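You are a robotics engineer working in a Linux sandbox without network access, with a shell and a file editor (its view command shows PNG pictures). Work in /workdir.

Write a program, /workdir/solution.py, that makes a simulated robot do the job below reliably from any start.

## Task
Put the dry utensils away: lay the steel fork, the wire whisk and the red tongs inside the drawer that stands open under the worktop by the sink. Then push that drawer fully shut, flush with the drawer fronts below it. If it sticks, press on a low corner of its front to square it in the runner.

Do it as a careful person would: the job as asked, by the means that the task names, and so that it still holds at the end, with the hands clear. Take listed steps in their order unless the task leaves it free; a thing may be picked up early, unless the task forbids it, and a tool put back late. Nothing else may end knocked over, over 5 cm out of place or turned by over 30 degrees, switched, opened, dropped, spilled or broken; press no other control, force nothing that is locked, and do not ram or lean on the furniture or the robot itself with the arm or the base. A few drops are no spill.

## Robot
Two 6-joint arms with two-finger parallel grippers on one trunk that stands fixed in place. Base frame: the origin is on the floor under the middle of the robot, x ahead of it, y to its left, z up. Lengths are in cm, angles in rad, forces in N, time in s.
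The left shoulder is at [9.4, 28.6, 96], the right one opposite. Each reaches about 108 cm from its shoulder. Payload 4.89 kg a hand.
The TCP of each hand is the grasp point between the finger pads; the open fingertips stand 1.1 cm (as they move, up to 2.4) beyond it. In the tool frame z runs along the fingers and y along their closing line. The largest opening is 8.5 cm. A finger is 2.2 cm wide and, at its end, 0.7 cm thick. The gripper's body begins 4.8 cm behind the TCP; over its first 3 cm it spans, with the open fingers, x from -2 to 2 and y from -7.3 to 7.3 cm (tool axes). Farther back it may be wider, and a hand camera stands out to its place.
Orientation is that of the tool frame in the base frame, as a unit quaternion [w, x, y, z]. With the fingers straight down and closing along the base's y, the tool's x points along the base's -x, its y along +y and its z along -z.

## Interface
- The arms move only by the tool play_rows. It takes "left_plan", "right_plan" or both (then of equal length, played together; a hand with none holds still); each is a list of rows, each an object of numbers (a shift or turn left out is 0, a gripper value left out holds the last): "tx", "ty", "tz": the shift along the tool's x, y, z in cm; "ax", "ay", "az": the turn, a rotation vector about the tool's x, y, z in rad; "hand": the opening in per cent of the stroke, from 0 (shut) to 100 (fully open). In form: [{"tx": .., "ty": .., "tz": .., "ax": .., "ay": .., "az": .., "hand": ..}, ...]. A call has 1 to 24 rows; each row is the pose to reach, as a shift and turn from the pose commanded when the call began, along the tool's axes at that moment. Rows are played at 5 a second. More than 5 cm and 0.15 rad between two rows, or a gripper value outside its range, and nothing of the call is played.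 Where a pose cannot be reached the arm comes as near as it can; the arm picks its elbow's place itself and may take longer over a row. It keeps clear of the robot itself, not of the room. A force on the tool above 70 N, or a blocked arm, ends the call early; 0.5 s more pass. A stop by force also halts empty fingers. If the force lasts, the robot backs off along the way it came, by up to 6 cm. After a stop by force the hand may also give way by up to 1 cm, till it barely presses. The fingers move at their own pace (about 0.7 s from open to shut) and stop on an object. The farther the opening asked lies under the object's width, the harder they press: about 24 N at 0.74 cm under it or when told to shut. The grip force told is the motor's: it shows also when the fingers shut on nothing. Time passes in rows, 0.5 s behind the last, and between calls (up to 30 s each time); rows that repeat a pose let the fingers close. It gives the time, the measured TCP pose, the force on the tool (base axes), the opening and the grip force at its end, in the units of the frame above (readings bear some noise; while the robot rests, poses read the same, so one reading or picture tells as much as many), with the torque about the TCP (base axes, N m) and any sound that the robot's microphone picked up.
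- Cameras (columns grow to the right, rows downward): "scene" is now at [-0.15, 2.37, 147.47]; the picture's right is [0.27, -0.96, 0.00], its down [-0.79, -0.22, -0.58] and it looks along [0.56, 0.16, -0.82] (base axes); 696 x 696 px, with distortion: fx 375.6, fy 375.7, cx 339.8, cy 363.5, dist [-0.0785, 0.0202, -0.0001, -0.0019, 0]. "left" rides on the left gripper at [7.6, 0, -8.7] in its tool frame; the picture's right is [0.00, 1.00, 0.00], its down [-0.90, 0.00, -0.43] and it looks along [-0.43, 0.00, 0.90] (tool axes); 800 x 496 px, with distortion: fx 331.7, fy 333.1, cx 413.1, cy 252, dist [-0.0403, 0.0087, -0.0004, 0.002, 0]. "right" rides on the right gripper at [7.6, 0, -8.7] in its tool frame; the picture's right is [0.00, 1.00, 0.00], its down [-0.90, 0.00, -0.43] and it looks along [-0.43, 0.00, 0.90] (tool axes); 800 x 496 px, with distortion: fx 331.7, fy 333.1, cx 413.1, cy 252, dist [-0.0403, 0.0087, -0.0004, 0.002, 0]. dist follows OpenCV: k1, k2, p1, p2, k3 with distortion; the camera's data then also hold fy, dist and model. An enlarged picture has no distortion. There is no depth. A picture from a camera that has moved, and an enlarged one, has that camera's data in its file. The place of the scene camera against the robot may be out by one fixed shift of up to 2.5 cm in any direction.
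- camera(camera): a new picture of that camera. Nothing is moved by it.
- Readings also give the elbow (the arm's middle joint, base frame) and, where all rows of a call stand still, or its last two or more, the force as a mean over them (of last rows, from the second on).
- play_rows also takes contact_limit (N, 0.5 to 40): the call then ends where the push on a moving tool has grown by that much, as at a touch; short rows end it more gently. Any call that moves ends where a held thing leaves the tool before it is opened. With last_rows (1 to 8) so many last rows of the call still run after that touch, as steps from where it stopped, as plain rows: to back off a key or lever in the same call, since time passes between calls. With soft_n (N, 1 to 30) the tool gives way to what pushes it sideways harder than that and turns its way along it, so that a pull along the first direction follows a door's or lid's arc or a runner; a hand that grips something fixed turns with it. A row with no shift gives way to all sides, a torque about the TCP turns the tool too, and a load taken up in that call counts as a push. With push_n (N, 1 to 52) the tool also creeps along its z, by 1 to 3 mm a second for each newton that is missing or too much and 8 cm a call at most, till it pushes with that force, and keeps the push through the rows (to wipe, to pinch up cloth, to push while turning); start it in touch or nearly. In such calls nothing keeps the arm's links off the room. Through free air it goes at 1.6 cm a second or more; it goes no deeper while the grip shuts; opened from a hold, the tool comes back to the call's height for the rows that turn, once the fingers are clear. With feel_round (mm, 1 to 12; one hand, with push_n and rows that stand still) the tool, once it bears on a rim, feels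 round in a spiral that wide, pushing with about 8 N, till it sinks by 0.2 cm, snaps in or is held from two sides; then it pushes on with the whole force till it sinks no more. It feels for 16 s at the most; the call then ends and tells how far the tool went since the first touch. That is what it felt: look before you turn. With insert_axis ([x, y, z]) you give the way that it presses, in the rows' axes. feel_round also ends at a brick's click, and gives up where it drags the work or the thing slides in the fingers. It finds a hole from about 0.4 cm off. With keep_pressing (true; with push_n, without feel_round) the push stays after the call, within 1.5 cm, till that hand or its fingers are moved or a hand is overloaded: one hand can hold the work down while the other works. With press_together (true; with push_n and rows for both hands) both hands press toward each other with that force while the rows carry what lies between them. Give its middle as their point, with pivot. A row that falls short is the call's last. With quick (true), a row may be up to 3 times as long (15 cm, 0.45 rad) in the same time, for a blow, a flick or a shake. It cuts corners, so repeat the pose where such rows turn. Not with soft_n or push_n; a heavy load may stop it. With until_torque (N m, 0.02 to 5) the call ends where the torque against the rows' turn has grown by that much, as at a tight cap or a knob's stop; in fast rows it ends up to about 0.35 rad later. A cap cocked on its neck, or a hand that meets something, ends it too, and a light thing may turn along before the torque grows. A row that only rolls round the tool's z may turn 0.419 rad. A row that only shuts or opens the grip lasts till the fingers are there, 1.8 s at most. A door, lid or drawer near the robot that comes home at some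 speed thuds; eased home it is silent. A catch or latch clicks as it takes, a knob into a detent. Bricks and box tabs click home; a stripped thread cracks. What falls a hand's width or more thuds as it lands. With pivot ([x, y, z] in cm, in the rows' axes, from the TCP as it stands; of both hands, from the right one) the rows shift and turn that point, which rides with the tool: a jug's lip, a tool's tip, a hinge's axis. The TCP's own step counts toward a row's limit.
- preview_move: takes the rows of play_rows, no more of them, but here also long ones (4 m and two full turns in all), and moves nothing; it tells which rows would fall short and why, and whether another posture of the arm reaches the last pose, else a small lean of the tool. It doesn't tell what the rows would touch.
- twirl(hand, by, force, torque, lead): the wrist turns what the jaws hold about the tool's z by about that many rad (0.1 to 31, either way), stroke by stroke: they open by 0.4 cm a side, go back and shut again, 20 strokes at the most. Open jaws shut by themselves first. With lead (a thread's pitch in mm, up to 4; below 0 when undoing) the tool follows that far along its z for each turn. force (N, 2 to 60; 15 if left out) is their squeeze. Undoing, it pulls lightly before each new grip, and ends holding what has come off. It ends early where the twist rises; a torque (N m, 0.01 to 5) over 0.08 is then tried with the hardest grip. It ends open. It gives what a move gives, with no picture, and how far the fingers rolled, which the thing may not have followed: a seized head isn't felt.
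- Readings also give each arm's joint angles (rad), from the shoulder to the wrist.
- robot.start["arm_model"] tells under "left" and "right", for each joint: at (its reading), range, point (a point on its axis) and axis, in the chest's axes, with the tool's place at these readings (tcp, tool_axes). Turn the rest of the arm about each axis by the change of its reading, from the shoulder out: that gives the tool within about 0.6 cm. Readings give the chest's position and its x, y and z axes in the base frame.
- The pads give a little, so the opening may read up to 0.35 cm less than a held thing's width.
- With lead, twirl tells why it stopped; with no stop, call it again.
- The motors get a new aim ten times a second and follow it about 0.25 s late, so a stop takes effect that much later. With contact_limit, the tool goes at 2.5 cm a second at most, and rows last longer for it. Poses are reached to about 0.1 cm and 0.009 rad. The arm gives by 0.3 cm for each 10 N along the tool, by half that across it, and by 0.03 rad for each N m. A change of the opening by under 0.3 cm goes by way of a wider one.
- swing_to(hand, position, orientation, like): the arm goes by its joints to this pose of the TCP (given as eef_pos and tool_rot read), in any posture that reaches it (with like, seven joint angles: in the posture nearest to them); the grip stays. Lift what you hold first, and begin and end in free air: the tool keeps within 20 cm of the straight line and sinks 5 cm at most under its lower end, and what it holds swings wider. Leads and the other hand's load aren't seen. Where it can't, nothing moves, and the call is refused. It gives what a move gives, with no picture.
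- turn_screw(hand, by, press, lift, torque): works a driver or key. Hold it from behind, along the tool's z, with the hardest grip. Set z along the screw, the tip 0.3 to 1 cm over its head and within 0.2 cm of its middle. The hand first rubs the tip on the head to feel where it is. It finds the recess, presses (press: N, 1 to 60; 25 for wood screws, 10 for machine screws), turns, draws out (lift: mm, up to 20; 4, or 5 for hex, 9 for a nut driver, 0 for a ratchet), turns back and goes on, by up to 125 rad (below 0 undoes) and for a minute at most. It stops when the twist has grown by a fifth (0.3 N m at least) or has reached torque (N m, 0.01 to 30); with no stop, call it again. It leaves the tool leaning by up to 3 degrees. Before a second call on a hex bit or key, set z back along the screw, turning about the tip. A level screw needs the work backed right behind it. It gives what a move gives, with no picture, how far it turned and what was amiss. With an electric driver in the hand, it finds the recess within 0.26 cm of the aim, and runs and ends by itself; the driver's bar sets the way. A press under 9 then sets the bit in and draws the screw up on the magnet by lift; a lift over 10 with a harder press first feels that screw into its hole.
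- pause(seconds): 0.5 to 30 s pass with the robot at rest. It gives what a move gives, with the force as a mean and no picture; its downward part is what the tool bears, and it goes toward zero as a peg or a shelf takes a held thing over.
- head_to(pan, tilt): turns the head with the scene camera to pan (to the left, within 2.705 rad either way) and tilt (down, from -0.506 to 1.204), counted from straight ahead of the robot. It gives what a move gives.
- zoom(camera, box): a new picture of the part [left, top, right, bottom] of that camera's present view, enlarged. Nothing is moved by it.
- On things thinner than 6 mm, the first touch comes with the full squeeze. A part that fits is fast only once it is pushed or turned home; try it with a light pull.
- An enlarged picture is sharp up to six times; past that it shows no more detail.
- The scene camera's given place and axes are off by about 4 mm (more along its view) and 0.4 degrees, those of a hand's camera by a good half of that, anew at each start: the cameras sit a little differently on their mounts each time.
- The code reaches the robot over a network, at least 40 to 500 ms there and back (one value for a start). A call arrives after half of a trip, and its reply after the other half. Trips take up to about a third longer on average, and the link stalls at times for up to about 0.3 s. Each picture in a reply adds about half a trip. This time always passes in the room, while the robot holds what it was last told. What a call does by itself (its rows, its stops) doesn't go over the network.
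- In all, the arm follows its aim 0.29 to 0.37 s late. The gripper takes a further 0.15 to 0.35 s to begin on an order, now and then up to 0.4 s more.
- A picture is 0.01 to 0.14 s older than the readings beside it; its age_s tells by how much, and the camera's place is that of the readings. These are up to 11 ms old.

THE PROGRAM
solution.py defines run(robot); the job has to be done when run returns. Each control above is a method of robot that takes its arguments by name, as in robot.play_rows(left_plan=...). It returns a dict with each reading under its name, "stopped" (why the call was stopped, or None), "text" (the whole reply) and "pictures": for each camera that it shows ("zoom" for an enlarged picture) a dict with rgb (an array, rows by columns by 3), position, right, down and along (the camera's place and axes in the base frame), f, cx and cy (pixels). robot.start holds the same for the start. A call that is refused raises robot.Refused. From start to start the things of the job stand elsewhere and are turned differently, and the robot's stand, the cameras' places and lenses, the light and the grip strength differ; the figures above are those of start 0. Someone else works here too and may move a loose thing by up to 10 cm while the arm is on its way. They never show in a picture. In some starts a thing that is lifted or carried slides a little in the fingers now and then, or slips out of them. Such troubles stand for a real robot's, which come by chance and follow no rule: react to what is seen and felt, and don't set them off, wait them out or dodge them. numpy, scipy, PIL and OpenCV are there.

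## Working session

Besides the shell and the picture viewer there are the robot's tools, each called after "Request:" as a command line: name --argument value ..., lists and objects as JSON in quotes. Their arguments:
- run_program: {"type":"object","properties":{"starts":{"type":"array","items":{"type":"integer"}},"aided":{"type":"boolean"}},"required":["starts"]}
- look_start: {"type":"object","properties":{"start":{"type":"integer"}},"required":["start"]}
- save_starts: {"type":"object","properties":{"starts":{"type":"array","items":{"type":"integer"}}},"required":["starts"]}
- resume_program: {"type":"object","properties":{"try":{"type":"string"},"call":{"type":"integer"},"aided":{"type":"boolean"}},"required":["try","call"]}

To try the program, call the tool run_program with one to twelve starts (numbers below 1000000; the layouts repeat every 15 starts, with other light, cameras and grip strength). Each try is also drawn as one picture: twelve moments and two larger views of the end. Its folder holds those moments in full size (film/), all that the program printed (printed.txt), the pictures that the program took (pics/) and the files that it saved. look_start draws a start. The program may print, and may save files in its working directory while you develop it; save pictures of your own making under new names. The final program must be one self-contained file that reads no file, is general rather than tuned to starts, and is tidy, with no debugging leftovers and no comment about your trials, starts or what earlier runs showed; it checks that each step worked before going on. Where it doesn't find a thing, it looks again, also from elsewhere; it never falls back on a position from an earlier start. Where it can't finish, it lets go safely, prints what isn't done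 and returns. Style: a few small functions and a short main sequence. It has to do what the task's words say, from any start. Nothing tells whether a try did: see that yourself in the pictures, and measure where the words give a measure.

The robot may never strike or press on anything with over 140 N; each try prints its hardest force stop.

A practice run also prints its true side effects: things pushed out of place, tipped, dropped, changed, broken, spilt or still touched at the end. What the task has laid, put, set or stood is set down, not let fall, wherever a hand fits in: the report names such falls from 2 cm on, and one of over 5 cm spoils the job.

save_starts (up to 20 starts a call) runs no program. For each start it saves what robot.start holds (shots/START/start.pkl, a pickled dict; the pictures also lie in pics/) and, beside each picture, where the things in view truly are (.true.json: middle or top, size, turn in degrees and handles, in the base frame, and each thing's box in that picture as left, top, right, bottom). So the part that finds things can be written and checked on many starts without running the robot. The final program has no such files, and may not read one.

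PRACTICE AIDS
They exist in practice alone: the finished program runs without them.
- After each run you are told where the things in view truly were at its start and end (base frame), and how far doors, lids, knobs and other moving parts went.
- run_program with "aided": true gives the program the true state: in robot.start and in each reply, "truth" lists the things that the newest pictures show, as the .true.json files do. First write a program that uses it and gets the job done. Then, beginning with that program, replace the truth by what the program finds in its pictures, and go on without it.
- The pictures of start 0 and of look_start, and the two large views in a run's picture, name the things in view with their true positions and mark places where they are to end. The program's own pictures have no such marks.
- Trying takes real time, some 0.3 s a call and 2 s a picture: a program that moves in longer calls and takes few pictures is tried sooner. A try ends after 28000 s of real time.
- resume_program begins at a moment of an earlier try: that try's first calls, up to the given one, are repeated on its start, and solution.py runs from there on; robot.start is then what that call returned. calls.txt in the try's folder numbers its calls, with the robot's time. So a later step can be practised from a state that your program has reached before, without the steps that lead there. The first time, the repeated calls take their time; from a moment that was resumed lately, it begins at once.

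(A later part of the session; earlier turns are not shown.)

```bash
cd /workdir; sed -n 1,420p dev/main.py
```

```text
"""Lays the fork, the whisk and the tongs in the open drawer by the sink, then pushes it shut."""
import contextlib
import itertools
from dataclasses import dataclass

import cv2
import numpy as np
from numpy.lib.stride_tricks import sliding_window_view
from scipy.ndimage import maximum_filter
from scipy.spatial.transform import Rotation

# The kitchen frame has its origin on the floor under the worktop's front edge, in the middle of
# the drawer: x runs along the edge to the right, y into the cupboard, z up. Lengths are in cm.
WORKTOP, WORKTOP_UNDERSIDE, OVERHANG, WORKTOP_END = 91.0, 88.0, 4.0, 33.0
FLOOR, RIM, INNER, OUTER = 76.8, 84.4, 25.65, 26.85      # the drawer's box: heights, half widths
FRONT_LOW, FRONT_TOP, FRONT_HALF, FRONT_THICK = 73.5, 86.8, 29.8, 1.8
BAR_HEIGHT, BAR_HALF, BAR_STAND = 80.5, 10.0, 3.8        # the drawer's handle
RACK_X, RACK_Y, RACK_CORNER = 21.0, 16.0, 2.5            # the dish rack: half sides, radius of its corners
RACK_FEET, RACK_HEIGHT = 2.0, 12.5

UPPER_ARM, FOREARM, WRIST_SIDE, WRIST_LINK, HAND_LENGTH = 42.5, 39.2, 13.3, 10.0, 24.2
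ROBOT_BODY = [[-13, 16, -56, 56, 70, 80], [-5, 3, -3, 3, 80, 140], [-10, 6, -8, 8, 140, 160]]
FULL_OPENING, EMPTY_GRIP = 8.5, 0.25
FINGERS_DOWN = np.diag([-1.0, 1.0, -1.0])
UP = np.array([0.0, 0.0, 1.0])
AHEAD, RAISE = np.eye(6)[1:3]                            # changes of a pose: toward the cupboard, upward

SURE_FIT, GOOD_FIT, FAIR_FIT = 0.75, 0.62, 0.55          # scores: beyond doubt, found, likely
VIEWPOINTS = ((0, 0), (-20, -8), (20, -8))               # where to look from, beside the place looked at


@dataclass(frozen=True)
class Utensil:
    """Sizes along the utensil's own x, which runs from its middle toward its head."""
    name: str
    profile: tuple      # (x, half width, height of the centre line)
    grips: tuple        # where it may be held, the balance point first
    squeezed: float     # its greatest width in the fingers
    play: float         # the least room to leave between it and the open fingers, both sides together
    roll_cost: float    # how badly it takes a hand that leans across it
    spot: tuple         # the place that is kept for it in the drawer

    def line(self, xs, share=1.0, beside=0.0):
        """Points on its outline, on a share of it, or beside it."""
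        x, half, height = np.transpose(self.profile)
        return np.column_stack([xs, share * np.interp(xs, x, half) + beside, np.interp(xs, x, height)])

    def balls(self, places):
        """Balls [x, y, z, radius] that cover it where it lies at these places."""
        x, half, height = self.line(np.linspace(self.profile[0][0], self.profile[-1][0], 15)).T
        centres = places[..., None, :3] + x[:, None] * level(places[..., None, 3]) + np.outer(height, UP)
        return with_radii(centres, half)


FORK = Utensil('fork', ((-9.6, 0.55, 0.3), (-5, 0.5, 0.8), (1, 0.35, 1.1), (4.3, 1.2, 0.4), (7, 1.2, 0.6),
                        (9.8, 1.15, 2.0)),
               (-1.3, 0.7, -3.8, -6.5, 5.8), 2.4, 1.2, 12.0, (-15.5, -12, FLOOR, 2.35))
WHISK = Utensil('whisk', ((-13, 1.05, 1.05), (-2.2, 1.05, 1.8), (-1, 0.55, 1.9), (2, 1.0, 2.1), (7, 2.25, 2.45),
                          (10, 2.65, 2.65), (12.5, 2.2, 2.8), (14.3, 0.8, 2.95)),
                (-4, -6, -8, -10.5), 2.0, 1.9, 3.0, (8, -15.5, FLOOR, -0.26))
TONGS = Utensil('tongs', ((-13.6, 0.8, 1.5), (-10.5, 1.0, 1.5), (13.2, 3.5, 1.5)),
                (-1, -3, 1, -6, -8.5), 1.3, 1.8, 6.0, (8, -9, FLOOR, 2.88))
UTENSILS = (FORK, WHISK, TONGS)


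class Trouble(Exception):
    """A step did not work; the text says why."""


# ---------------------------------------------------------------- geometry
# A pose of a hand is [x, y, z, lean about x, lean about y, yaw]. A place of a thing or a frame is
# [x, y, z of what it lies on, heading]. An area is [x0, x1, y0, y1, z].

def wrap(angle):
    return (angle + np.pi) % (2 * np.pi) - np.pi


def unit(v):
    return v / np.maximum(np.linalg.norm(v, axis=-1, keepdims=True), 1e-9)


def level(angle):
    """The level unit vector with this heading."""
    return np.stack([np.cos(angle), np.sin(angle), np.zeros_like(angle)], -1)


def turn(angle):
    return Rotation.from_rotvec(np.multiply.outer(angle, UP)).as_matrix()


def same_place(a, b):
    return np.linalg.norm(a[:3] - b[:3]) < 2 and abs(wrap(a[3] - b[3])) < 0.2


def from_frame(frame, points):
    return points @ turn(frame[3]).T + frame[:3]


def into_frame(frame, points):
    return (points - frame[:3]) @ turn(frame[3])


def tool_axes(pose):
    return Rotation.from_rotvec(pose[..., 3:] * [1, 1, 0]).as_matrix() @ turn(pose[..., 5]) @ FINGERS_DOWN


def pose_from(position, axes):
    lean = unit(np.cross(-UP, axes[:, 2])) * np.arccos(np.clip(-axes[2, 2], -1, 1))
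    upright = Rotation.from_rotvec(-lean).as_matrix() @ axes @ FINGERS_DOWN
    return np.array([*position, *lean[:2], np.arctan2(upright[1, 0], upright[0, 0])])


def backed_off(pose, by):
    return np.concatenate([pose[..., :3] - by * tool_axes(pose)[..., 2], pose[..., 3:]], -1)


def raised_to(pose, height):
    return pose + RAISE * max(height - pose[2], 0)


def steps(start, goal, shift, rotation):
    count = max(np.linalg.norm(goal[:3] - start[:3]) / shift, np.linalg.norm(goal[3:] - start[3:]) / rotation)
    return np.linspace(start, goal, int(count) + 2)[1:]


def tip_length(opening):
    """How far the fingertips stand beyond the TCP."""
    return np.interp(opening, [0, 2, 3.5, 5, 7, 8.5], [2.35, 2.37, 2.28, 2.09, 1.63, 1.1])


def fingertips(opening):
    return np.array([[x, y * (opening / 2 + 0.7), tip_length(opening)] for x in (-1.1, 1.1) for y in (-1, 1)])


def hand_balls(opening):
    """Balls in the tool frame that cover the hand above its fingertips, the lowest two first."""
    gap = opening / 2
    finger = [(gap + 0.4, tip_length(opening) - 1.6, 0.9), (gap + 1, -1.5, 1.3), (gap + 2.2, -3.5, 1.6),
              (5.4, -6.5, 1.9)]
    return np.array([(0, side * y, z, r) for y, z, r in finger for side in (-1, 1)]
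                    + [(0, 0, -z, 4.3) for z in (11, 15, 19, 23, 27)] + [(8.4, 0, -10.4, 2.2), (-4.3, 0, -10.5, 2.4)])


def hand_outlines(opening):
    """Corners in the tool frame of the parts of the hand that its own camera sees."""
    gap, tip = opening / 2, tip_length(opening)
    pad = [(gap - 0.25, tip + 0.3), (gap + 1.1, tip + 0.3), (gap - 0.25, tip - 4.2), (gap + 1.7, tip - 4.2)]
    link = [(gap - 0.3, tip - 3.6), (gap + 2.6, tip - 3.6), (7.6, -6.2), (1.2, -7)]
    palm = [(0, -4.3), (4, -4.3), (0, -7), (4, -7)]
    return np.array([[(x, side * y, z) for x in (-1.4, 1.4) for y, z in part]
                     for side in (-1, 1) for part in (pad, link, palm)])


def with_radii(centres, radii):
    return np.concatenate([centres, np.broadcast_to(radii, centres.shape[:-1])[..., None]], -1)


def gap_to_boxes(balls, boxes, frame=np.zeros(4)):
    """Least distance of each set of balls to boxes [x0, x1, y0, y1, z0, z1] that stand in a frame."""
    points, boxes = into_frame(frame, balls[..., :3])[..., None, :], np.array(boxes, float)
    out = np.maximum(boxes[:, 0::2] - points, points - boxes[:, 1::2])
    distance = np.linalg.norm(np.maximum(out, 0), axis=-1) + np.minimum(out.max(-1), 0)
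    return (distance - balls[..., 3:]).min((-1, -2))


def gap_to_balls(balls, others):
    distance = np.linalg.norm(balls[..., None, :3] - others[:, :3], axis=-1)
    return (distance - balls[..., 3:] - others[:, 3]).min((-1, -2))


# ---------------------------------------------------------------- what things look like
# A pattern is a list of parts that must all fit. A part is an array of marks [x, y, z, direction,
# weights]; the weights ask for an edge in that direction, for any texture, and for colour.

EDGE, TEXTURE, COLOUR = np.eye(3)


def marks(weights, *lines, spacing=0.8, slant=None):
    """Marks along polylines; with slant, they ask for edges that spread from the x axis at that angle."""
    rows = []
    for line in lines:
        for a, b in zip(np.array(line), np.array(line[1:])):
            count = max(round(np.linalg.norm(b - a) / spacing), 1)
            direction = np.arctan2(*(b - a)[1::-1]) if slant is None else slant * np.sign(a[1])
            rows += [[*(a + (b - a) * (k + 0.5) / count), direction] for k in range(count)]
    return np.hstack([rows, np.tile(weights / len(rows), (len(rows), 1))])


def mirrored(part, flip=(1, -1)):
    return part * [*flip, 1, -1, 1, 1, 1]


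def both_sides(*parts):
    half = np.vstack(parts) * [1, 1, 1, 1, 0.5, 0.5, 0.5]
    return np.vstack([half, mirrored(half)])


def bare_beside(thing, xs):
    return marks(-0.3 * TEXTURE, thing.line(xs, beside=1.3), spacing=1.2)


def of_steel(thing, parts):
    """The parts, each also asking for no colour along its stretch of the centre line."""
    stretches = [part[part[:, 4] > 0, 0] for part in parts]
    return [np.vstack([part, marks(-COLOUR, thing.line([xs.min(), xs.max()], 0))])
            for part, xs in zip(parts, stretches)]


def fork_pattern():
    line = FORK.line
    shoulder = marks(1.7 * EDGE, line([1.8, 4]), spacing=0.4, slant=np.pi / 4)
    return [both_sides(marks(1.1 * EDGE, line([-9.3, -5], 0.8)), bare_beside(FORK, [-9, -5]),
                       marks(-0.6 * EDGE, line([-12, -10.2], 0.8))),
            both_sides(marks(1.1 * EDGE, line([-4, 1.2], 0.8)), bare_beside(FORK, [-4, 1])),
            shoulder, mirrored(shoulder),
            both_sides(marks(0.7 * EDGE + 0.4 * TEXTURE, line([5.4, 7, 9.4]), line([5.4, 7, 9.4], 0.33)),
                       bare_beside(FORK, [5, 9]), marks(-0.6 * EDGE, line([10.6, 12.4], 0.6)))]


def whisk_pattern():
    line = WHISK.line
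    return [both_sides(marks(1.3 * EDGE, line([-12.4, -2.8]), line([-12.4, -2.8], 0.6), spacing=1.2),
                       marks(0.4 * EDGE, [(-13.1, 0, 1.2), (-13.1, 0.6, 1.2)], [(-2, 0, 2.2), (-2, 0.5, 2.2)]),
                       bare_beside(WHISK, [-12.4, -2.8]), marks(-0.4 * EDGE, line([-15.5, -13.5]))),
            both_sides(marks(1.2 * EDGE, line([-1, 2, 4], 0.5)), bare_beside(WHISK, [-1, 2, 4])),
            both_sides(marks(2.4 * EDGE, line([1, 2, 7]), line([1, 2, 7], 0.6), slant=np.pi / 4)),
            both_sides(marks(1.3 * EDGE, line([5, 7, 10, 12], 0.85), line([5, 7, 10, 12], 0.3)),
                       bare_beside(WHISK, [5, 7, 10, 12.5])),
            both_sides(marks(1.6 * EDGE, line([11.5, 12.5, 14], 0.9), line([11.5, 12.5, 14], 0.5), slant=-np.pi / 4))]


def tongs_pattern():
    line = TONGS.line
    arm = np.vstack([marks(COLOUR, line([-10.6, 3.4], beside=-0.2)),
                     marks(-0.4 * COLOUR, line([4.2, 7.4], beside=-0.2)),
                     marks(-0.5 * COLOUR, line([-10, 3], beside=1.7), spacing=1.5)])
    tips = both_sides(marks(COLOUR, line([8.3, 13.2], beside=-0.2)),
                      marks(-0.5 * COLOUR, line([8, 13], 0.2), line([14, 15.5])))
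    return [arm, mirrored(arm), tips]


def drawer_pattern():
    """Seen at the height of its rim, from the middle of its face."""
    top, bar = FRONT_TOP - RIM, BAR_HEIGHT - RIM
    side = marks(EDGE, *([(x, 3, 0), (x, 20, 0)] for x in (INNER, OUTER)), spacing=2)
    front = marks(EDGE, *([(0, y, top), (FRONT_HALF, y, top)] for y in (0, FRONT_THICK)),
                  [(0, 3, 0), (INNER, 3, 0)], spacing=3)
    handle = marks(EDGE, *([(-BAR_HALF, y - BAR_STAND, bar), (BAR_HALF, y - BAR_STAND, bar)] for y in (-0.5, 0.5)),
                   spacing=2)
    return [side, mirrored(side, (-1, 1)), front, mirrored(front, (-1, 1)), handle]


def worktop_edge_pattern():
    return [marks(EDGE, *([(x, 0, z - RIM), (x + 25, 0, z - RIM)] for z in (WORKTOP, WORKTOP_UNDERSIDE)), spacing=2)
            for x in (-25, 0)]


def rack_pattern():
    """Its upper rim."""
    x, y = RACK_X - 0.3, RACK_Y - 0.3
    side, front = (marks(EDGE, line, spacing=1.5) for line in ([(x, 2 - y, 0), (x, y - 2, 0)],
                                                               [(2 - x, -y, 0), (x - 2, -y, 0)]))
    return [side, mirrored(side, (-1, 1)), front, mirrored(front)]


PATTERNS = {FORK: of_steel(FORK, fork_pattern()), WHISK: of_steel(WHISK, whisk_pattern()), TONGS: tongs_pattern()}


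# ---------------------------------------------------------------- finding patterns in pictures

class Picture:
    """A camera's picture, placed in the kitchen frame; outlines are of what hides parts of it."""

    def __init__(self, data, base, outlines=()):
        self.data, self.rgb = data, data['rgb']
        self.eye = from_frame(base, data['position'])
        self.axes = turn(base[3]) @ np.column_stack([data[name] for name in ('right', 'down', 'along')])
        self.clear = np.ones(self.rgb.shape[:2], np.float32)
        for outline in outlines:
            cv2.fillConvexPoly(self.clear, cv2.convexHull(self.pixels(outline).astype(np.int32)), 0)

    def pixels(self, points):
        data, seen = self.data, (points - self.eye) @ self.axes
        x, y = np.moveaxis(np.clip(seen[..., :2] / np.maximum(seen[..., 2:], 0.1), -2, 2), -1, 0)
        k1, k2, p1, p2, k3 = data.get('dist', np.zeros(5))
        r2 = x * x + y * y
        radial = 1 + r2 * (k1 + r2 * (k2 + r2 * k3))
        x, y = x * radial + 2 * p1 * x * y + p2 * (r2 + 2 * x * x), y * radial + 2 * p2 * x * y + p1 * (r2 + 2 * y * y)
        return np.float32(np.stack([data['cx'] + data['f'] * x, data['cy'] + data.get('fy', data['f']) * y], -1))


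class Layer:
    """What a picture shows just above a level surface: red is its colour, or with steel, any hue is."""

    def __init__(self, picture, z, steel=False, in_sight=None):
        self.picture, self.z, self.in_sight = picture, z, in_sight
        self.faint = 0.028 if steel else 0.012
        tint = np.log(np.float32(picture.rgb) + 8)
        tint -= tint.mean(-1, keepdims=True)
        tint -= np.median(tint[::8, ::8], (0, 1))
        grey = cv2.cvtColor(picture.rgb, cv2.COLOR_RGB2GRAY)
        shade = np.log(np.float32(grey) + 30)
        if steel:
            size = 2 * min(int(2.35 * picture.data['f'] / (picture.eye[2] - z)), 100) + 1
            shade -= np.log(np.float32(cv2.medianBlur(grey, size)) + 30)
        down, across = np.gradient(cv2.GaussianBlur(shade, (0, 0), 0.7))
        colour = np.ptp(tint, axis=-1) if steel else tint[..., 0] - tint[..., 1:].max(-1)
        self.features = np.dstack([across**2, across * down, down**2, np.clip((colour - 0.5) / 0.4, 0, 1)])

    def in_view(self, points):
        clear = cv2.remap(self.picture.clear, self.picture.pixels(points), None, cv2.INTER_NEAREST)
        return clear * self.in_sight(points) if self.in_sight else clear

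    def shown(self, pattern, place):
        """As much of the pattern as is in view when it lies at this place."""
        parts = []
        for part in pattern:
            seen = self.in_view(from_frame(place, part[None, :, :3]))[0] > 0
            share = np.maximum(part[seen, 4:], 0).sum() / np.maximum(part[:, 4:], 0).sum()
            if share > 0.35:
                parts.append(np.hstack([part[seen, :4], part[seen, 4:] / share]))
        return parts or pattern

    def maps(self, features, points):
        """Over a level grid of points: edge direction (as a doubled angle), texture, colour, and what is in view."""
        pixels = self.picture.pixels(points)
        uu, uv, vv, colour = cv2.split(cv2.remap(features, pixels, None, cv2.INTER_LINEAR))
        by_y, by_x = np.gradient(pixels, axis=(0, 1))
        u, v = np.moveaxis(by_x + 1j * by_y, -1, 0)
        total = uu * abs(u)**2 + 2 * uv * (u * v.conj()).real + vv * abs(v)**2
        texture = (uu + vv) / (uu + vv + self.faint**2)
        edge = -(uu * u * u + 2 * uv * u * v + vv * v * v) / (total + 1e-9) * texture
        return np.float32([edge.real, edge.imag, texture, colour, np.ones_like(colour)]) * self.in_view(points)

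    def scores(self, pattern, xs, ys, headings):
        """How well the pattern fits, from 0 to about 1, for each heading, y and x of its origin."""
        cell, every = xs[1] - xs[0], np.vstack(pattern)
        reach = int(np.linalg.norm(every[:, :2], axis=1).max() / cell) + 2
        x, y = np.meshgrid(*(v[0] + cell * np.arange(-reach, len(v) + reach) for v in (xs, ys)))
        heights, storey = np.unique(np.round(every[:, 2] / 0.4) * 0.4, return_inverse=True)
        distance = np.linalg.norm(self.picture.eye - [xs.mean(), ys.mean(), self.z])
        features = cv2.GaussianBlur(self.features, (0, 0), max(0.37 * cell * self.picture.data['f'] / distance, 0.7))
        maps = np.array([self.maps(features, np.dstack([x, y, np.full_like(x, self.z + h)])) for h in heights])
        windows = sliding_window_view(maps, (len(ys), len(xs)), axis=(2, 3))
        in_part = np.repeat(np.eye(len(pattern)), [len(part) for part in pattern], 1)
        share = in_part * np.maximum(every[:, 4:], 0).sum(1)
        result = []
        for heading in headings:
            column, row, _ = np.round(every[:, :3] @ turn(heading).T / cell).astype(int).T + reach
            weights = np.hstack([every[:, 4:5] * level(2 * (every[:, 3] + heading))[:, :2], every[:, 5:]])
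            fit = np.tensordot(np.float32(in_part[..., None] * weights), windows[storey, :4, row, column], 2)
            in_view = np.tensordot(np.float32(share / share.sum(1)[:, None]), windows[storey, 4, row, column], 1)
            result.append(np.exp(np.log(np.clip(fit / np.maximum(in_view, 0.7), 0, 1) + 0.05).mean(0)))
        return np.array(result)

    def match(self, pattern, area, headings=(-np.pi, np.pi), cell=0.5):
        """The score and place of the pattern's best fit within the area."""
        step = 1.5 * cell / np.linalg.norm(np.vstack(pattern)[:, :2], axis=1).max()
        xs, ys, angles = np.arange(*area[:2], cell), np.arange(*area[2:4], cell), np.arange(*headings, 1.5 * step)
        coarse = self.scores(pattern, xs, ys, angles)
        peaks, near, fits = np.argwhere(coarse == maximum_filter(coarse, 5)), np.linspace(-2, 2, 13), []
        for k, row, column in peaks[np.argsort(-coarse[tuple(peaks.T)])[:5]]:
            x, y, angle = xs[column] + cell * near, ys[row] + cell * near, angles[k] + 0.75 * step * near[::2]
            fine = self.scores(pattern, x, y, angle)
            weight = np.maximum(fine - 0.96 * fine.max(), 0)
            angle, y, x = (np.average(v, weights=weight) for v in np.meshgrid(angle, y, x, indexing='ij'))
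            fits.append((fine.max(), np.array([x, y, self.z, wrap(angle)])))
        return max(fits, key=lambda fit: fit[0])


# ---------------------------------------------------------------- the robot in the kitchen

class World:
    """The robot's newest readings and what has been seen of the kitchen, in the kitchen frame."""

    def __init__(self, robot):
        self.robot, self.readings = robot, dict(robot.start)
        self.base = np.zeros(4)     # the place of the robot's base frame
        self.face = None            # the y of the drawer's face
        self.rack = None
        self.places = {}
        self.arms = [Arm(self, 'left'), Arm(self, 'right')]

    def call(self, control, **arguments):
        try:
            reply = getattr(self.robot, control)(**arguments)
        except self.robot.Refused as refusal:
            raise Trouble(f'{control} was refused: {refusal}') from refusal
        self.readings.update(reply)
        return reply

    def furniture(self, with_drawer):
        """Boxes to keep out of: worktop, cupboard, side wall, the back of the worktop, the tap, the drawer."""
        face = self.face
        fixed = [[-300, 300, 0, 99, WORKTOP_UNDERSIDE, WORKTOP], [-300, 300, OVERHANG, 99, 0, WORKTOP],
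                 [WORKTOP_END, 300, -300, 300, 0, 300], [-300, 300, 46, 300, 0, 300], [-300, -62, 32, 99, 0, 131]]
        drawer = [[-FRONT_HALF, FRONT_HALF, face, face + FRONT_THICK, FRONT_LOW, FRONT_TOP],
                  [-BAR_HALF, BAR_HALF, face - BAR_STAND - 0.6, face, BAR_HEIGHT - 0.6, BAR_HEIGHT + 0.6],
                  [-OUTER, OUTER, face, face + 3, FLOOR, RIM], [-OUTER, OUTER, face, 9, FRONT_LOW, FLOOR],
                  [-OUTER, -INNER, face, 9, FLOOR, RIM], [INNER, OUTER, face, 9, FLOOR, RIM]]
        return fixed + drawer if with_drawer else fixed

    def in_sight(self, points, eye, but):
        """Which points on the worktop or in the drawer nothing known hides from the eye."""
        def at_height(z):
            return points + (eye - points) * (z - points[..., 2:]) / (eye[2] - points[..., 2:])
        if points[..., 2].min() > RIM:
            off_edge = abs(at_height(WORKTOP)[..., 1]) > 0.5       # the worktop's edge looks like a steel handle
            shown = (off_edge | (but is TONGS)) & (points[..., 0] < WORKTOP_END)
            for z in np.linspace(RACK_FEET, RACK_HEIGHT, 5) if self.rack is not None else ():
                beyond = abs(into_frame(self.rack, at_height(WORKTOP + z))[..., :2]) - [RACK_X, RACK_Y] + RACK_CORNER
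                shown &= np.linalg.norm(np.maximum(beyond, 0), axis=-1) > RACK_CORNER + 0.1
        else:
            shown = ((at_height(WORKTOP)[..., 1] < 0) & (at_height(FRONT_TOP)[..., 1] > self.face + FRONT_THICK)
                     & (abs(at_height(RIM)[..., 0]) < INNER) & (abs(at_height(FLOOR)[..., 0]) < INNER - 1)
                     & (at_height(FLOOR)[..., 1] > self.face + 4))
        for thing, place in self.places.items():
            if thing is not but and TONGS not in (thing, but):
                x, half, _ = np.transpose(thing.profile)
                local = into_frame(place, at_height(place[2] + 1.5))
```

```bash
cd /workdir; sed -n 420,760p dev/main.py
```

```text
                local = into_frame(place, at_height(place[2] + 1.5))
                shown &= abs(local[..., 1]) > np.interp(local[..., 0], x, half + 0.7, left=-1, right=-1)
        return shown


class Arm:
    def __init__(self, world, side):
        self.world, self.side, self.inward = world, side, 1 if side == 'right' else -1
        self.mount = np.add(world.readings['chest position'], world.readings['arm_model'][side]['point'][0])
        self.camera, pose = Picture(world.readings['pictures'][side], world.base), self.pose()
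        self.camera.eye = (self.camera.eye - pose[:3]) @ tool_axes(pose)     # from here on in the tool frame
        self.camera.axes = tool_axes(pose).T @ self.camera.axes

    @property
    def other(self):
        return next(arm for arm in self.world.arms if arm is not self)

    @property
    def opening(self):
        return self.world.readings[f'{self.side}_grip_width']

    def pose(self):
        readings, base = self.world.readings, self.world.base
        w, x, y, z = readings[f'{self.side}_tool_rot']
        axes = turn(base[3]) @ Rotation.from_quat([x, y, z, w]).as_matrix()
        return self.unwound(pose_from(from_frame(base, readings[f'{self.side}_eef_pos']), axes))

    def joints(self, pose):
        """Where the arm's joints stand for poses of the hand; a strain above 0 is too near their limits."""
        axes, mount = tool_axes(pose), from_frame(self.world.base, self.mount)
        wrist = pose[..., :3] - HAND_LENGTH * axes[..., 2]
        x, y, _ = np.moveaxis(wrist - mount, -1, 0)
        bearing = np.arctan2(y, x) - self.inward * np.arcsin(np.minimum(WRIST_SIDE / np.hypot(x, y), 1))
        left = level(bearing + np.pi / 2)
        link = np.cross(axes[..., 2], left)
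        forearm_end = wrist - WRIST_LINK * unit(link) - self.inward * WRIST_SIDE * left
        out, up = ((forearm_end - mount) * level(bearing)).sum(-1), forearm_end[..., 2] - mount[2]
        span = np.hypot(out, up)
        bend = np.arccos(np.minimum((span**2 + UPPER_ARM**2 - FOREARM**2) / (2 * span * UPPER_ARM), 1))
        rise = (np.arctan2(up, out) + bend)[..., None]
        elbow = mount + UPPER_ARM * (level(bearing) * np.cos(rise) + UP * np.sin(rise))
        twist = np.arctan2(-(link * axes[..., 1]).sum(-1), -(link * axes[..., 0]).sum(-1))
        strain = np.max([span + 0.8 - UPPER_ARM - FOREARM, 20 - span, 3 - out, 10 * (np.abs(twist) - 2.92),
                         10 * (0.4 - np.linalg.norm(link, axis=-1))], 0)
        yaw = self.world.base[3] + wrap(bearing - self.world.base[3]) + twist
        return dict(mount=mount, elbow=elbow, forearm_end=forearm_end, wrist=wrist, link=unit(link),
                    inward=self.inward * left, yaw=yaw, span=span, strain=strain)

    def strain_now(self):
        return max(self.joints(self.pose())['strain'], 0)

    def unwound(self, pose):
        """The same pose, with its yaw counted within the wrist's range."""
        yaw = self.joints(pose)['yaw']
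        return np.concatenate([pose[..., :5], (yaw + wrap(pose[..., 5] - yaw))[..., None]], -1)

    def balls(self, poses, in_hand):
        """Balls that cover the links, and the given balls of the tool frame, at each of the poses."""
        j = self.joints(poses)
        corner = j['forearm_end'] + WRIST_SIDE * j['inward']
        links = [(j['elbow'] + 14 * j['inward'], j['mount'] + 14 * j['inward'], 5, 7.0),
                 (j['elbow'], j['forearm_end'], 7, 5.5), (j['forearm_end'] - 2 * j['inward'], corner, 4, 5.0),
                 (corner - 2 * j['link'], j['wrist'], 3, 5.0)]
        hand = poses[:, None, :3] + in_hand[:, :3] @ tool_axes(poses).transpose(0, 2, 1)
        return np.hstack([with_radii(np.linspace(a, b, count, axis=1), radius) for a, b, count, radius in links]
                         + [with_radii(hand, in_hand[:, 3])])

    def room(self, poses, in_hand, but=None, with_drawer=True, with_other=False, leeway=0.0):
        """The clearance of arm and hand at each of the poses; far below 0 where the strain exceeds the leeway."""
        world, able, room = self.world, self.joints(poses)['strain'] < leeway, np.full(len(poses), -99.0)
        if able.any():
            balls = self.balls(poses[able], in_hand)
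            gaps = [gap_to_boxes(balls, world.furniture(with_drawer)), gap_to_boxes(balls, ROBOT_BODY, world.base) - 1]
            gaps += [gap_to_balls(balls, thing.balls(place)) + 0.5
                     for thing, place in world.places.items() if thing is not but and (with_drawer or place[2] > RIM)]
            if world.rack is not None:
                gaps.append(gap_to_boxes(balls, [[-RACK_X, RACK_X, -RACK_Y, RACK_Y, 0, RACK_HEIGHT]], world.rack))
            if with_other:
                other = self.other.balls(self.other.pose()[None], hand_balls(FULL_OPENING))[0]
                gaps.append(gap_to_balls(balls, other) - 3)
            room[able] = np.min(gaps, 0)
        return room

    def along(self, route, shift):
        """Poses on the straight lines between those of the route."""
        route = self.unwound(np.array(route))
        return np.vstack([route[:1]] + [steps(a, b, shift, 0.06 * shift) for a, b in zip(route, route[1:])])

    def route_room(self, route, in_hand, **options):
        return self.room(self.along(route, 2.0), in_hand, **options)

    def go(self, goal, shift=4.0, **options):
        """Moves in a straight line, by that shift a row; gives the reason if it was stopped."""
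        goal = self.unwound(goal)
        for _ in range(8):
            now = self.pose()
            poses, axes = steps(now, goal, shift, 0.03 * shift), tool_axes(now)
            moves = np.hstack([(poses[:, :3] - now[:3]) @ axes,
                               Rotation.from_matrix(axes.T @ tool_axes(poses)).as_rotvec()])
            rows = [dict(zip(('tx', 'ty', 'tz', 'ax', 'ay', 'az'), move.tolist())) for move in moves[:24]]
            stopped = self.world.call('play_rows', **{f'{self.side}_plan': rows}, **options)['stopped']
            if stopped or len(poses) <= 24:
                return stopped
        return 'it does not get there'

    def follow(self, *route, **options):
        for goal in route:
            stopped = self.go(goal, **options)
            if stopped or np.linalg.norm(self.pose()[:3] - goal[:3]) > 1.0:
                raise Trouble(f'the {self.side} hand was held up: {stopped or "it fell short"}')

    def grip(self, opening):
        if abs(opening - self.opening) > 0.2:
            self.world.call('play_rows', **{f'{self.side}_plan': [{'hand': float(100 * opening / FULL_OPENING)}]})

    def route_to(self, goal):
        """Poses that lead the empty hand to the goal: straight, or raised and by a detour."""
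        now, goal, routes, leeway = self.pose(), self.unwound(goal), [[goal]], self.strain_now() + 0.2
        for height in (108, 118, 130, 98):
            a, b = raised_to(now, height), raised_to(goal, height)
            detours = [np.array([x, y, height, 0, 0, (a[5] + b[5]) / 2]) for x in (-5, -25, -50) for y in (-5, -20)]
            routes += [[a, goal], [b, goal], [a, b, goal]] + [[a, detour, b, goal] for detour in detours]
        for margin, route in itertools.product((2.5, 1.0), routes):
            room = self.route_room([now] + route, hand_balls(self.opening), with_other=True, leeway=leeway)
            if room[-1] > 0 and room.min() > min(margin, room[0] - 0.5, room[-1] - 0.5):
                return route
        raise Trouble(f'there is no clear way for the {self.side} hand')

    def make_way(self, poses):
        """Takes this hand up to where it is in the least way of the other, which is to go through the poses."""
        hand, now, base = hand_balls(FULL_OPENING), self.pose(), self.world.base
        bearings = base[3] + self.inward * np.radians(np.arange(-30, 61, 10))
        rests = np.array([[*(from_frame(base, self.mount) + reach * level(bearing))[:2], height, 0, 0, bearing]
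                          for reach in (24, 32, 40) for height in (128, 144) for bearing in bearings])
        rests = rests[self.room(rests, hand) > 2]
        gap = np.min([gap_to_balls(self.balls(rests, hand), balls) for balls in self.other.balls(poses, hand)], 0)
        distance = np.linalg.norm(rests[:, :3] - now[:3], axis=1)
        best = np.argmax(np.minimum(gap, 14) - 0.03 * distance)
        if distance[best] > 3:
            self.follow(*self.route_to(rests[best]))

    def travel(self, goal, *later):
        """Goes to the goal, after the other hand has made way for that and for the later poses."""
        self.other.make_way(self.along([self.pose(), goal, *later], 6.0))
        self.follow(*self.route_to(goal))

    def picture(self, of=None):
        """A picture by the hand's camera, enlarged to show these points if any are given."""
        pose = self.pose()
        if of is None:
            data = self.world.call('camera', camera=self.side)['pictures'][self.side]
        else:
            pixels = self.camera.pixels((of - pose[:3]) @ tool_axes(pose))
            box = np.clip([pixels.min(0) - 15, pixels.max(0) + 15], 0, self.camera.clear.shape[::-1])
            data = self.world.call('zoom', camera=self.side, box=box.astype(int).ravel().tolist())['pictures']['zoom']
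        return Picture(data, self.world.base, pose[:3] + hand_outlines(self.opening) @ tool_axes(pose).T)


# ---------------------------------------------------------------- looking

def plan_view(arm, corners, viewpoint):
    """The cost and pose for a picture that shows all the corners, clear of the fingers."""
    middle, camera = corners.mean(0), arm.camera
    away = np.arctan2(*(middle - from_frame(arm.world.base, arm.mount))[1::-1])
    lean, swing, yaw, distance = np.array(list(itertools.product(
        np.radians(np.arange(-10, 61, 10)), (0, -0.7, 0.7), np.radians([90, 65, 115, 40, 0]), np.arange(34, 75, 5)))).T
    poses = np.column_stack([np.tile(middle, (len(lean), 1)),
                             -lean[:, None] * level(away + swing + np.pi / 2)[:, :2], yaw])
    axes = tool_axes(poses)
    sight = axes @ camera.axes @ unit(np.array([0, -0.27, 1]))
    poses[:, :3] -= distance[:, None] * sight + axes @ camera.eye
    across, down = np.moveaxis(camera.pixels((corners - poses[:, None, :3]) @ axes) / camera.clear.shape[::-1], -1, 0)
    usable = ((abs(across - 0.5) < 0.46) & (down > 0.04) & (down < 0.58)).all(1) & (poses[:, 2] > WORKTOP + 18)
    usable[usable] = arm.room(poses[usable], hand_balls(FULL_OPENING)) > 3
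    aside = np.linalg.norm(distance[:, None] * sight[:, :2] + viewpoint, axis=1)
    cost = np.where(usable, distance + aside + 0.1 * np.linalg.norm(poses[:, :3] - arm.pose()[:3], axis=1), np.inf)
    return cost.min(), arm, poses[cost.argmin()]


def look_over(world, area, viewpoints=VIEWPOINTS):
    """Pictures of the area from one viewpoint after another, each by the hand that is best placed for it."""
    corners = np.array([[x, y, area[4]] for x in area[:2] for y in area[2:4]], float)
    for viewpoint in viewpoints:
        views = sorted((plan_view(arm, corners, viewpoint) for arm in world.arms), key=lambda view: view[0])
        for _, arm, pose in (view for view in views if np.isfinite(view[0])):
            try:
                arm.travel(pose)
                arm.grip(FULL_OPENING)
                yield arm.picture(of=corners)
                break
            except Trouble as trouble:
                print(f'Leaving out a view, because {trouble}.')


def fit_drawer(world, picture, area, headings, cell, needed):
    """Sets the kitchen frame by the drawer and the worktop's edge, if the picture shows both."""
    score, place = Layer(picture, RIM).match(drawer_pattern(), area, headings, cell)
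    base = np.array([*into_frame(place, world.base[:3])[:2], 0, world.base[3] - place[3]])
    turned = Picture(picture.data, base)
    ys = np.arange(12, 46, 0.2)
    edge = Layer(turned, RIM).scores(worktop_edge_pattern(), np.array([0, 0.2]), ys, [0])[0, :, 0]
    found = min(score, edge.max()) > needed
    if found:
        world.face = -ys[edge.argmax()]
        world.base = base + [0, world.face, 0, 0]
    return found


def find_drawer(world):
    """Finds the drawer roughly with the head's camera, then exactly with a hand's."""
    for arm in world.arms:
        arm.go(raised_to(arm.pose(), 120))
    pan, tilt = world.readings['head pan, tilt']
    for aside, lower in ((0, 0), (-0.4, -0.15), (0.4, -0.15), (-0.8, 0), (0.8, 0)):
        if aside:
            world.call('head_to', pan=pan + aside, tilt=tilt + lower)
        picture = Picture(world.call('camera', camera='scene')['pictures']['scene'], world.base)
        if fit_drawer(world, picture, (15, 110, -90, 90), (-2.8, -0.35), 1.2, FAIR_FIT):
            break
    else:
        raise Trouble('the open drawer was not found')
    face = world.face
    for picture in look_over(world, (-FRONT_HALF - 1, FRONT_HALF + 1, face - 4, 5, FRONT_TOP)):
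        if fit_drawer(world, picture, (-6, 6, face - 6, face + 6), (-0.07, 0.08), 0.4, GOOD_FIT):
            return
    raise Trouble("the drawer was not found again by a hand's camera")


def find_rack(world):
    """Finds the dish rack, which hands must keep clear of and which hides things."""
    top = WORKTOP + RACK_HEIGHT - 0.3
    for picture in look_over(world, (-18, WORKTOP_END, 16, 56, top)):
        score, place = Layer(picture, top).match(rack_pattern(), (-15, 20, 25, 48), (-0.4, 0.4), 0.8)
        if score > GOOD_FIT:
            world.rack = np.array([*place[:2], WORKTOP, place[3]])
            return


def layer_for(world, picture, thing, z):
    return Layer(picture, z, thing is not TONGS, lambda points: world.in_sight(points, picture.eye, thing))


def find_again(world, picture, thing):
    """Notes the utensil's place, if the picture shows it near its last one."""
    x, y, z, heading = last = world.places[thing]
    layer = layer_for(world, picture, thing, z)
    score, place = layer.match(layer.shown(PATTERNS[thing], last), (x - 12, x + 12, y - 12, y + 12),
                               (heading - 0.8, heading + 0.8))
    if score > FAIR_FIT:
        world.places[thing] = place
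    return score > FAIR_FIT


def survey(world, wanted, drawer_first=False, viewpoints=VIEWPOINTS):
    """Looks over the worktop and the drawer, from one viewpoint after another, till these utensils are seen."""
    drawer = (-INNER, INNER, world.face + 3, 3, FLOOR)
    worktop = [(-18, 30, -2, 26, WORKTOP), (-54, -4, -2, 38, WORKTOP), (-38, 14, -2, 30, WORKTOP)]
    best = {thing: GOOD_FIT for thing in reversed(wanted)}      # the larger ones first: they hide the others
    world.places = {thing: place for thing, place in world.places.items() if thing not in wanted}
    for viewpoint in viewpoints:
        for area in [drawer] + worktop if drawer_first else worktop + [drawer]:
            for picture in look_over(world, area, [viewpoint]):
                for thing in reversed(UTENSILS):
                    if area is drawer and thing not in wanted and in_drawer(world, thing):
                        find_again(world, picture, thing)
                for thing in [thing for thing in best if best[thing] < SURE_FIT]:
                    score, place = layer_for(world, picture, thing, area[4]).match(PATTERNS[thing], area)
                    score -= 0.05 * (area is drawer)            # shadows along its walls look like handles
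                    if score > best[thing]:
                        best[thing], world.places[thing] = score, place
            if min(best.values()) > SURE_FIT:
                return
        if min(best.values()) > GOOD_FIT:
            return


def in_drawer(world, thing):
    return thing in world.places and world.places[thing][2] == FLOOR


# ---------------------------------------------------------------- planning a utensil's way

@dataclass
class Grasp:
    arm: Arm
    thing: Utensil
    place: np.ndarray   # where the utensil lay when the grasp was planned
    grip: float         # where along it the fingers take hold
    flip: float         # 0 or pi: the hand's yaw against the utensil's heading
    pitch: float        # the hand's lean along the utensil
    roll: float         # and across it
    spare: float        # how much wider than needed the fingers open

    def __post_init__(self):
        width = 2 * self.thing.line([self.grip])[0, 1]
        self.shut, self.narrow = min(width, self.thing.squeezed), width + self.thing.play
        self.opening = self.narrow + self.spare

    def pose(self, places, upright=False):
        """The hand's pose on the utensil at these places, the shut fingertips just off the surface."""
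        thing, heading = self.thing, places[..., 3]
        lean = (0 if upright else self.roll) * level(heading) + self.pitch * level(heading + np.pi / 2)
        pose = np.concatenate([places[..., :3] + self.grip * level(heading), lean[..., :2],
                               (heading + self.flip)[..., None]], -1)
        axes, height = tool_axes(pose), thing.line([self.grip])[0, 2]
        lift = 0.25 - (axes[..., 2, :] @ fingertips(self.shut).T).min(-1)
        return backed_off(pose + RAISE * height, ((lift - height) / -axes[..., 2, 2])[..., None])

    def awkwardness(self, failed):
        """Counts a leaning hand, a narrow or unbalanced hold, and likeness to grasps that failed at this place."""
        thing = self.thing
        likeness = sum(0.6 * sum([self.arm is old.arm and self.flip == old.flip, self.grip == old.grip,
                                  self.spare == old.spare]) for old in failed if same_place(old.place, self.place))
        return (3 * abs(self.pitch) + thing.roll_cost * abs(self.roll) + 0.6 * abs(self.grip - thing.grips[0])
                + 0.36 * (not self.spare) + likeness)

    def load(self):
        """Balls in the tool frame for the hand with the utensil in it."""
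        pose, balls = self.pose(np.zeros(4), upright=True), self.thing.balls(np.zeros(4))
        held = with_radii((balls[:, :3] - pose[:3]) @ tool_axes(pose), balls[:, 3])
        return np.vstack([hand_balls(self.shut), held])


def places_in_drawer(world, thing):
    """Places where the utensil fits, the best first, and their costs: off its spot, close to or across another."""
    places = np.array([[x, y, FLOOR, heading] for x in range(-18, 19, 2) for y in np.arange(-6, world.face + 7, -1.0)
                       for heading in np.radians(np.arange(0, 360, 15))])
    places = places[gap_to_boxes(thing.balls(places + 5 * RAISE[:4]), world.furniture(with_drawer=True)) > 0.3]
    costs = 0.15 * np.linalg.norm((places - thing.spot) * [1, 5, 0, 0], axis=1)
    for other in (other for other in UTENSILS if other is not thing):
        weight, place = (1, world.places[other]) if in_drawer(world, other) else (0.3, np.array(other.spot))
        gaps = gap_to_balls(thing.balls(places), other.balls(place))
        costs += weight * np.interp(gaps, (-5, -0.3, 0.4, 2), (12, 7, 1, 0))
    return places[costs.argsort()], np.sort(costs)


def plan_laying(grasp, places, costs):
    """The whole cost of the best of these places for laying the utensil down with this grasp, and that place."""
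    arm, thing, open_hand, best = grasp.arm, grasp.thing, hand_balls(grasp.narrow), (np.inf, None)
    poses, yaw = arm.unwound(grasp.pose(places, upright=True)), arm.unwound(grasp.pose(grasp.place))[5]
    stages = [(0, open_hand[2:]), (5, grasp.load()), (11, grasp.load()), (5, open_hand), (19, open_hand)]
```

```bash
cd /workdir; sed -n 760,1050p dev/main.py
```

```text
    stages = [(0, open_hand[2:]), (5, grasp.load()), (11, grasp.load()), (5, open_hand), (19, open_hand)]
    for batch in np.array_split(np.arange(len(places)), 12):
        if costs[batch[0]] + 1 > best[0]:
            break
        batch = batch[arm.room(poses[batch], open_hand, but=thing) > 0.3]
        room = np.min([arm.room(poses[batch] + RAISE * height, balls, but=thing) for height, balls in stages], 0)
        for k, gap in zip(batch[room > 0.3], room[room > 0.3]):
            cost = costs[k] + 0.15 * abs(poses[k, 5] - yaw) + 3 / min(gap, 3)
            if cost < best[0]:
                best = (cost, places[k])
    return best


def plan_carry(grasp, start, goal, leeway=0.0):
    """The clearance and poses of a low way over the worktop and the drawer, turning early if there is room."""
    arm, load, ways = grasp.arm, grasp.load(), []
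    start, goal = arm.unwound(start), arm.unwound(goal)
    tight = 1.3 - arm.room(start[None] + RAISE * 5, load, but=grasp.thing, leeway=leeway)[0]    # where it lies already
    crossings = [(x, y) for y in (5, 0, -6) for x in (*np.clip(start[0], (-14, -22), 14), goal[0])]
    for height, crossing, turned in itertools.product((5, 8, 12, 17), crossings, (1, 0.5, 0)):
        up, over = start + RAISE * height, raised_to(goal, start[2] + height)
        edge = np.array([*crossing, *(up + turned * (over - up))[2:]])
        route = [up, edge, over, goal + RAISE * 4] if start[2] > RIM else [up, over, goal + RAISE * 4]
        poses = arm.along(route, 2.0)
        allowance = np.interp(np.linalg.norm(poses[:, :2] - start[:2], axis=1), (0, 6), (np.clip(tight, 0, 3), 0))
        room = (arm.room(poses, load, but=grasp.thing, leeway=leeway) + allowance).min()
        ways.append((min(room, 1.2) - 0.03 * height, room, route))
        if room > 1.2:
            break
    return max(ways, key=lambda way: way[0])[1:]


def plan_grasp(world, thing, failed):
    """The best way to take the utensil that lets it be carried and laid too, and its place in the drawer."""
    place, best, layings = world.places[thing], (np.inf, None, None), {}
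    goals, goal_costs = places_in_drawer(world, thing)
    pitches, rolls = (np.radians(np.union1d(leans, np.negative(leans)))
                      for leans in ((0, 12, 25, 38, 50), (0, 6, 12, 18, 25, 35, 45)))
    grasps = [Grasp(arm, thing, place, *choice) for arm in world.arms
              for choice in itertools.product(thing.grips, (0, np.pi), pitches, rolls, (1.2, 0))]
    for cost, grasp in sorted(((grasp.awkwardness(failed), grasp) for grasp in grasps), key=lambda pair: pair[0]):
        if cost + goal_costs[0] + 2 > best[0]:
            break
        arm, pose = grasp.arm, grasp.pose(place)
        poses = np.array([backed_off(pose, by) for by in (0.3, 4, 9, 13)] + [pose + RAISE * 6])
        room = arm.room(poses, np.vstack([hand_balls(grasp.opening), hand_balls(grasp.shut)[:2]]), but=thing).min()
        if room < 0.2:
            continue
        key = (arm, grasp.grip, grasp.flip, grasp.pitch)
        if key not in layings:
            layings[key] = plan_laying(grasp, goals, goal_costs)
        laying_cost, goal = layings[key]
        stretch, way = max(arm.joints(poses)['span'].max() - 78, 0), arm.unwound(pose) - arm.pose()
        cost += laying_cost + 0.5 / min(room, 1.2) + 0.3 * stretch + 0.01 * np.linalg.norm(way * [1, 1, 1, 0, 0, 10])
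        if cost < best[0] and plan_carry(grasp, pose, grasp.pose(goal, upright=True))[0] > 0.6:
            best = (cost, grasp, goal)
    if best[1] is None:
        raise Trouble(f'no hand can take the {thing.name} from there to the drawer')
    return best[1:]


# ---------------------------------------------------------------- putting a utensil away

def lies_still(grasp):
    """Looks once more: does the utensil lie where the hand expects it?"""
    world, thing = grasp.arm.world, grasp.thing
    expected = world.places[thing]
    if not find_again(world, grasp.arm.picture(), thing):
        raise Trouble(f'the {thing.name} could not be seen at the same place again')
    return same_place(expected, world.places[thing])


def line_up(grasp, goal):
    """Brings the hand close over the utensil; tells whether that stayed where it was meanwhile."""
    arm, thing = grasp.arm, grasp.thing
    pose = grasp.pose(grasp.place)
    arm.travel(backed_off(pose, 13), pose, *plan_carry(grasp, pose, grasp.pose(goal, upright=True))[1])
    arm.grip(FULL_OPENING)
    if not lies_still(grasp):
        return False
    arm.grip(grasp.opening)
    arm.follow(backed_off(grasp.pose(arm.world.places[thing]), 5))
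    if not lies_still(grasp):
        arm.follow(backed_off(arm.pose(), 8))
        return False
    return True


def take(grasp):
    """Feels for the surface beside the utensil and shuts the fingers on it."""
    arm, thing = grasp.arm, grasp.thing
    place = arm.world.places[thing]
    pose = grasp.pose(place)
    arm.follow(backed_off(pose, 3.5))
    touched = arm.go(backed_off(pose, -1.6), shift=0.5, contact_limit=4)
    now = arm.pose()
    tips_height = now[2] + (fingertips(grasp.opening) @ tool_axes(now)[2]).min() - place[2]
    if tips_height > 0.8:
        raise Trouble(f'a finger met something beside the {thing.name}')
    pose = pose + RAISE * (max(tips_height, -0.5) if touched else 0)
    if pose[2] < now[2] + 0.15:
        arm.follow(now + RAISE * 0.15)
        arm.grip(grasp.narrow - 0.3)
    arm.follow(pose)
    if not lies_still(grasp):
        raise Trouble(f'the {thing.name} moved between the fingers')
    arm.grip(0)
    if arm.opening < EMPTY_GRIP:
        raise Trouble(f'the fingers missed the {thing.name}')


def set_down(grasp, pose):
    """Lowers the utensil till it rests; lets it go if it has come down to about this pose."""
    arm = grasp.arm
    for limit in (5, 6):
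        arm.go(pose - RAISE, shift=0.5, contact_limit=limit)
        if arm.pose()[2] < pose[2] + 0.6:
            break
    if arm.opening < EMPTY_GRIP or arm.pose()[2] > pose[2] + 3:
        raise Trouble(f'the {grasp.thing.name} did not come down in the hand')
    arm.follow(arm.pose() + RAISE * 0.1)
    arm.grip(grasp.narrow)


def lay(grasp, goal):
    """Carries the utensil to its place in the drawer; if it cannot be laid there, takes it back."""
    arm, start, pose = grasp.arm, grasp.arm.pose(), grasp.pose(goal, upright=True)
    route, done = plan_carry(grasp, start, pose, arm.strain_now() + 0.8)[1], []
    try:
        for point in route:
            done.append(arm.pose())
            arm.follow(point, shift=2.5, **({'contact_limit': 8} if point is route[-1] else {}))
            if arm.opening < EMPTY_GRIP:
                raise Trouble(f'the {grasp.thing.name} slipped out')
        set_down(grasp, pose)
    except Trouble:
        arm.grip(0)
        if arm.opening > EMPTY_GRIP:
            arm.follow(*done[:0:-1], start + RAISE * 3, shift=2.5)
            set_down(grasp, start)
        raise
    arm.world.places[grasp.thing] = goal
    arm.follow(pose + RAISE * 19)
    arm.grip(FULL_OPENING)


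def clear_hands(world):
    """Lowers whatever a hand still holds till it rests, lets it go, and lifts the hands."""
    for arm in world.arms:
        if EMPTY_GRIP < arm.opening and world.readings[f'{arm.side}_gripper_force'] > 4:
            arm.go(arm.pose() - RAISE * (arm.pose()[2] - FLOOR), shift=0.5, contact_limit=5)
            arm.grip(arm.opening + 3)
        arm.grip(max(arm.opening, 3))
        if arm.pose()[2] < WORKTOP + 10:
            arm.go(raised_to(arm.pose(), WORKTOP + 12))


def put_away(world, thing):
    """Lays the utensil in the drawer and sees that it lies there; after a mishap, looks for it and tries again."""
    failed, laid = [], None
    for _ in range(10):
        if thing not in world.places:
            return
        try:
            grasp, goal = plan_grasp(world, thing, failed)
        except Trouble as trouble:
            if not in_drawer(world, thing):
                del world.places[thing]     # it must not bar the way to a utensil that it lies on
            return print(f'Leaving it for now, because {trouble}.')
        try:
            if not line_up(grasp, goal):
                continue
            take(grasp)
            laid = None
            lay(grasp, goal)
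            laid = goal
            if find_again(world, grasp.arm.picture(), thing):
                return
        except Trouble as trouble:
            print(f'Looking again, because {trouble}.')
            failed.append(grasp)
            clear_hands(world)
        survey(world, [thing], laid is not None, np.roll(VIEWPOINTS, len(failed) // 3, 0))
        if laid is not None and thing not in world.places:
            print(f'The {thing.name} could not be seen clearly, but came down in the drawer by feel.')
            world.places[thing] = laid
        if laid is not None and in_drawer(world, thing):
            return


# ---------------------------------------------------------------- shutting the drawer

def push_pose(x, y, z, lean, swing, yaw):
    """The pose in which the shut fingertips, leaning toward the cupboard, touch a front at y."""
    pose = np.array([x, y, z, *(lean * level(np.array(swing)))[:2], yaw + swing])
    tips = fingertips(0) @ tool_axes(pose).T
    pose[:3] -= [tips[:, 0].mean(), tips[:, 1].max(), tips[:, 2].mean()]
    return pose


def tips_at(arm):
    pose = arm.pose()
    return pose[1] + (fingertips(0) @ tool_axes(pose)[1]).max()


def plan_pushes(world, spots):
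    """Arms and their poses, the best first, to push the drawer home at a spot (x, z) and feel the front below."""
    options, hand = [], hand_balls(0)
    ys = (world.face - 2, max(world.face - 1, -10), max(world.face - 1, OVERHANG - 1.5), OVERHANG)
    for arm, (rank, (x, z)), first, last, swing, yaw in itertools.product(
            world.arms, enumerate(spots), (0.3, 0.15, 0.8), (0.8, 1.05), (0, -0.45, 0.45, -0.9), (np.pi / 2, np.pi)):
        route = [push_pose(x, y, z, lean, swing, yaw) for y, lean in zip(ys, (first, last, last, last))]
        below = push_pose(x, OVERHANG, FRONT_LOW - 2.5, last, swing, yaw)
        way_back = [below - 2 * AHEAD, route[-1] - 2 * AHEAD, backed_off(route[-1], 12)]
        route = [backed_off(route[0], 10), *route, below]
        room = min(arm.route_room(route[:2], hand).min(),
                   arm.route_room(route[1:] + way_back, hand[4:], with_drawer=False).min())
        if room > 0.5:
            options.append((0.3 * rank + abs(swing) + last + 0.1 * yaw + 2 / min(room, 2), arm, route))
    return [option[1:] for option in sorted(options, key=lambda option: option[0])]


def get_ready_to_push(world, spots):
    for arm, route in plan_pushes(world, spots):
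        with contextlib.suppress(Trouble):
            arm.travel(*route)
            arm.grip(0)
            return arm, route[1:]
    raise Trouble('no hand can push on that part of the drawer')


def touch(arm, pose):
    """Feels lightly for a front at about this pose; gives its y."""
    arm.follow(pose - 2 * AHEAD)
    arm.go(pose + 1.5 * AHEAD, shift=0.2, contact_limit=3)
    y = tips_at(arm)
    arm.follow(pose - 2 * AHEAD)
    return y


def push(world, spots, force):
    """Pushes the drawer till it stops; gives how far its front then stands proud of the one below."""
    arm, (start, midway, nearly, home, below) = get_ready_to_push(world, spots)
    try:
        arm.follow(start, shift=2)
        for pose, shift in ((midway, 1), (nearly, 1), (home + 2 * AHEAD, 0.2)):
            if arm.go(pose, shift=shift, contact_limit=force):
                break
        world.face = min(tips_at(arm), OVERHANG)
        if world.face < OVERHANG - 1.2:
            return OVERHANG - world.face
        front, lower_front = touch(arm, home), touch(arm, below)
        arm.follow(home - 2 * AHEAD)
        return lower_front - front
    finally:
        arm.go(backed_off(arm.pose(), 10))


def shut_drawer(world):
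    """Pushes beside the handle; if the drawer sticks, presses on its low corners in turn."""
    middle = [(x, z) for x in (-13, 13, -18, -23) for z in (80, 83)]
    left, right = ([(side * x, FRONT_LOW + z) for z in (2, 4) for x in (27, 24, 20)] for side in (-1, 1))
    for spots, force in ((middle, 20), (left, 30), (right, 30), (middle, 30), (left, 40), (right, 40), (middle, 40)):
        try:
            if push(world, spots, force) < 0.25:
                return True
        except Trouble as trouble:
            print(f'Trying another push, because {trouble}.')
    return False


def run(robot):
    world, shut = World(robot), False
    try:
        find_drawer(world)
        find_rack(world)
        for viewpoints in (VIEWPOINTS, VIEWPOINTS[::-1]):
            left = [thing for thing in UTENSILS if not in_drawer(world, thing)]
            if left:
                survey(world, left, viewpoints=viewpoints)
            for thing in left:
                put_away(world, thing)
        if all(in_drawer(world, thing) for thing in UTENSILS):
            shut = shut_drawer(world)
    except Trouble as trouble:
        print(f'Stopped, because {trouble}.')
        clear_hands(world)
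    for thing in UTENSILS:
        if not in_drawer(world, thing):
            print(f'Not done: laying the {thing.name} in the drawer.')
    print('The drawer is shut.' if shut else 'Not done: shutting the drawer.')
```

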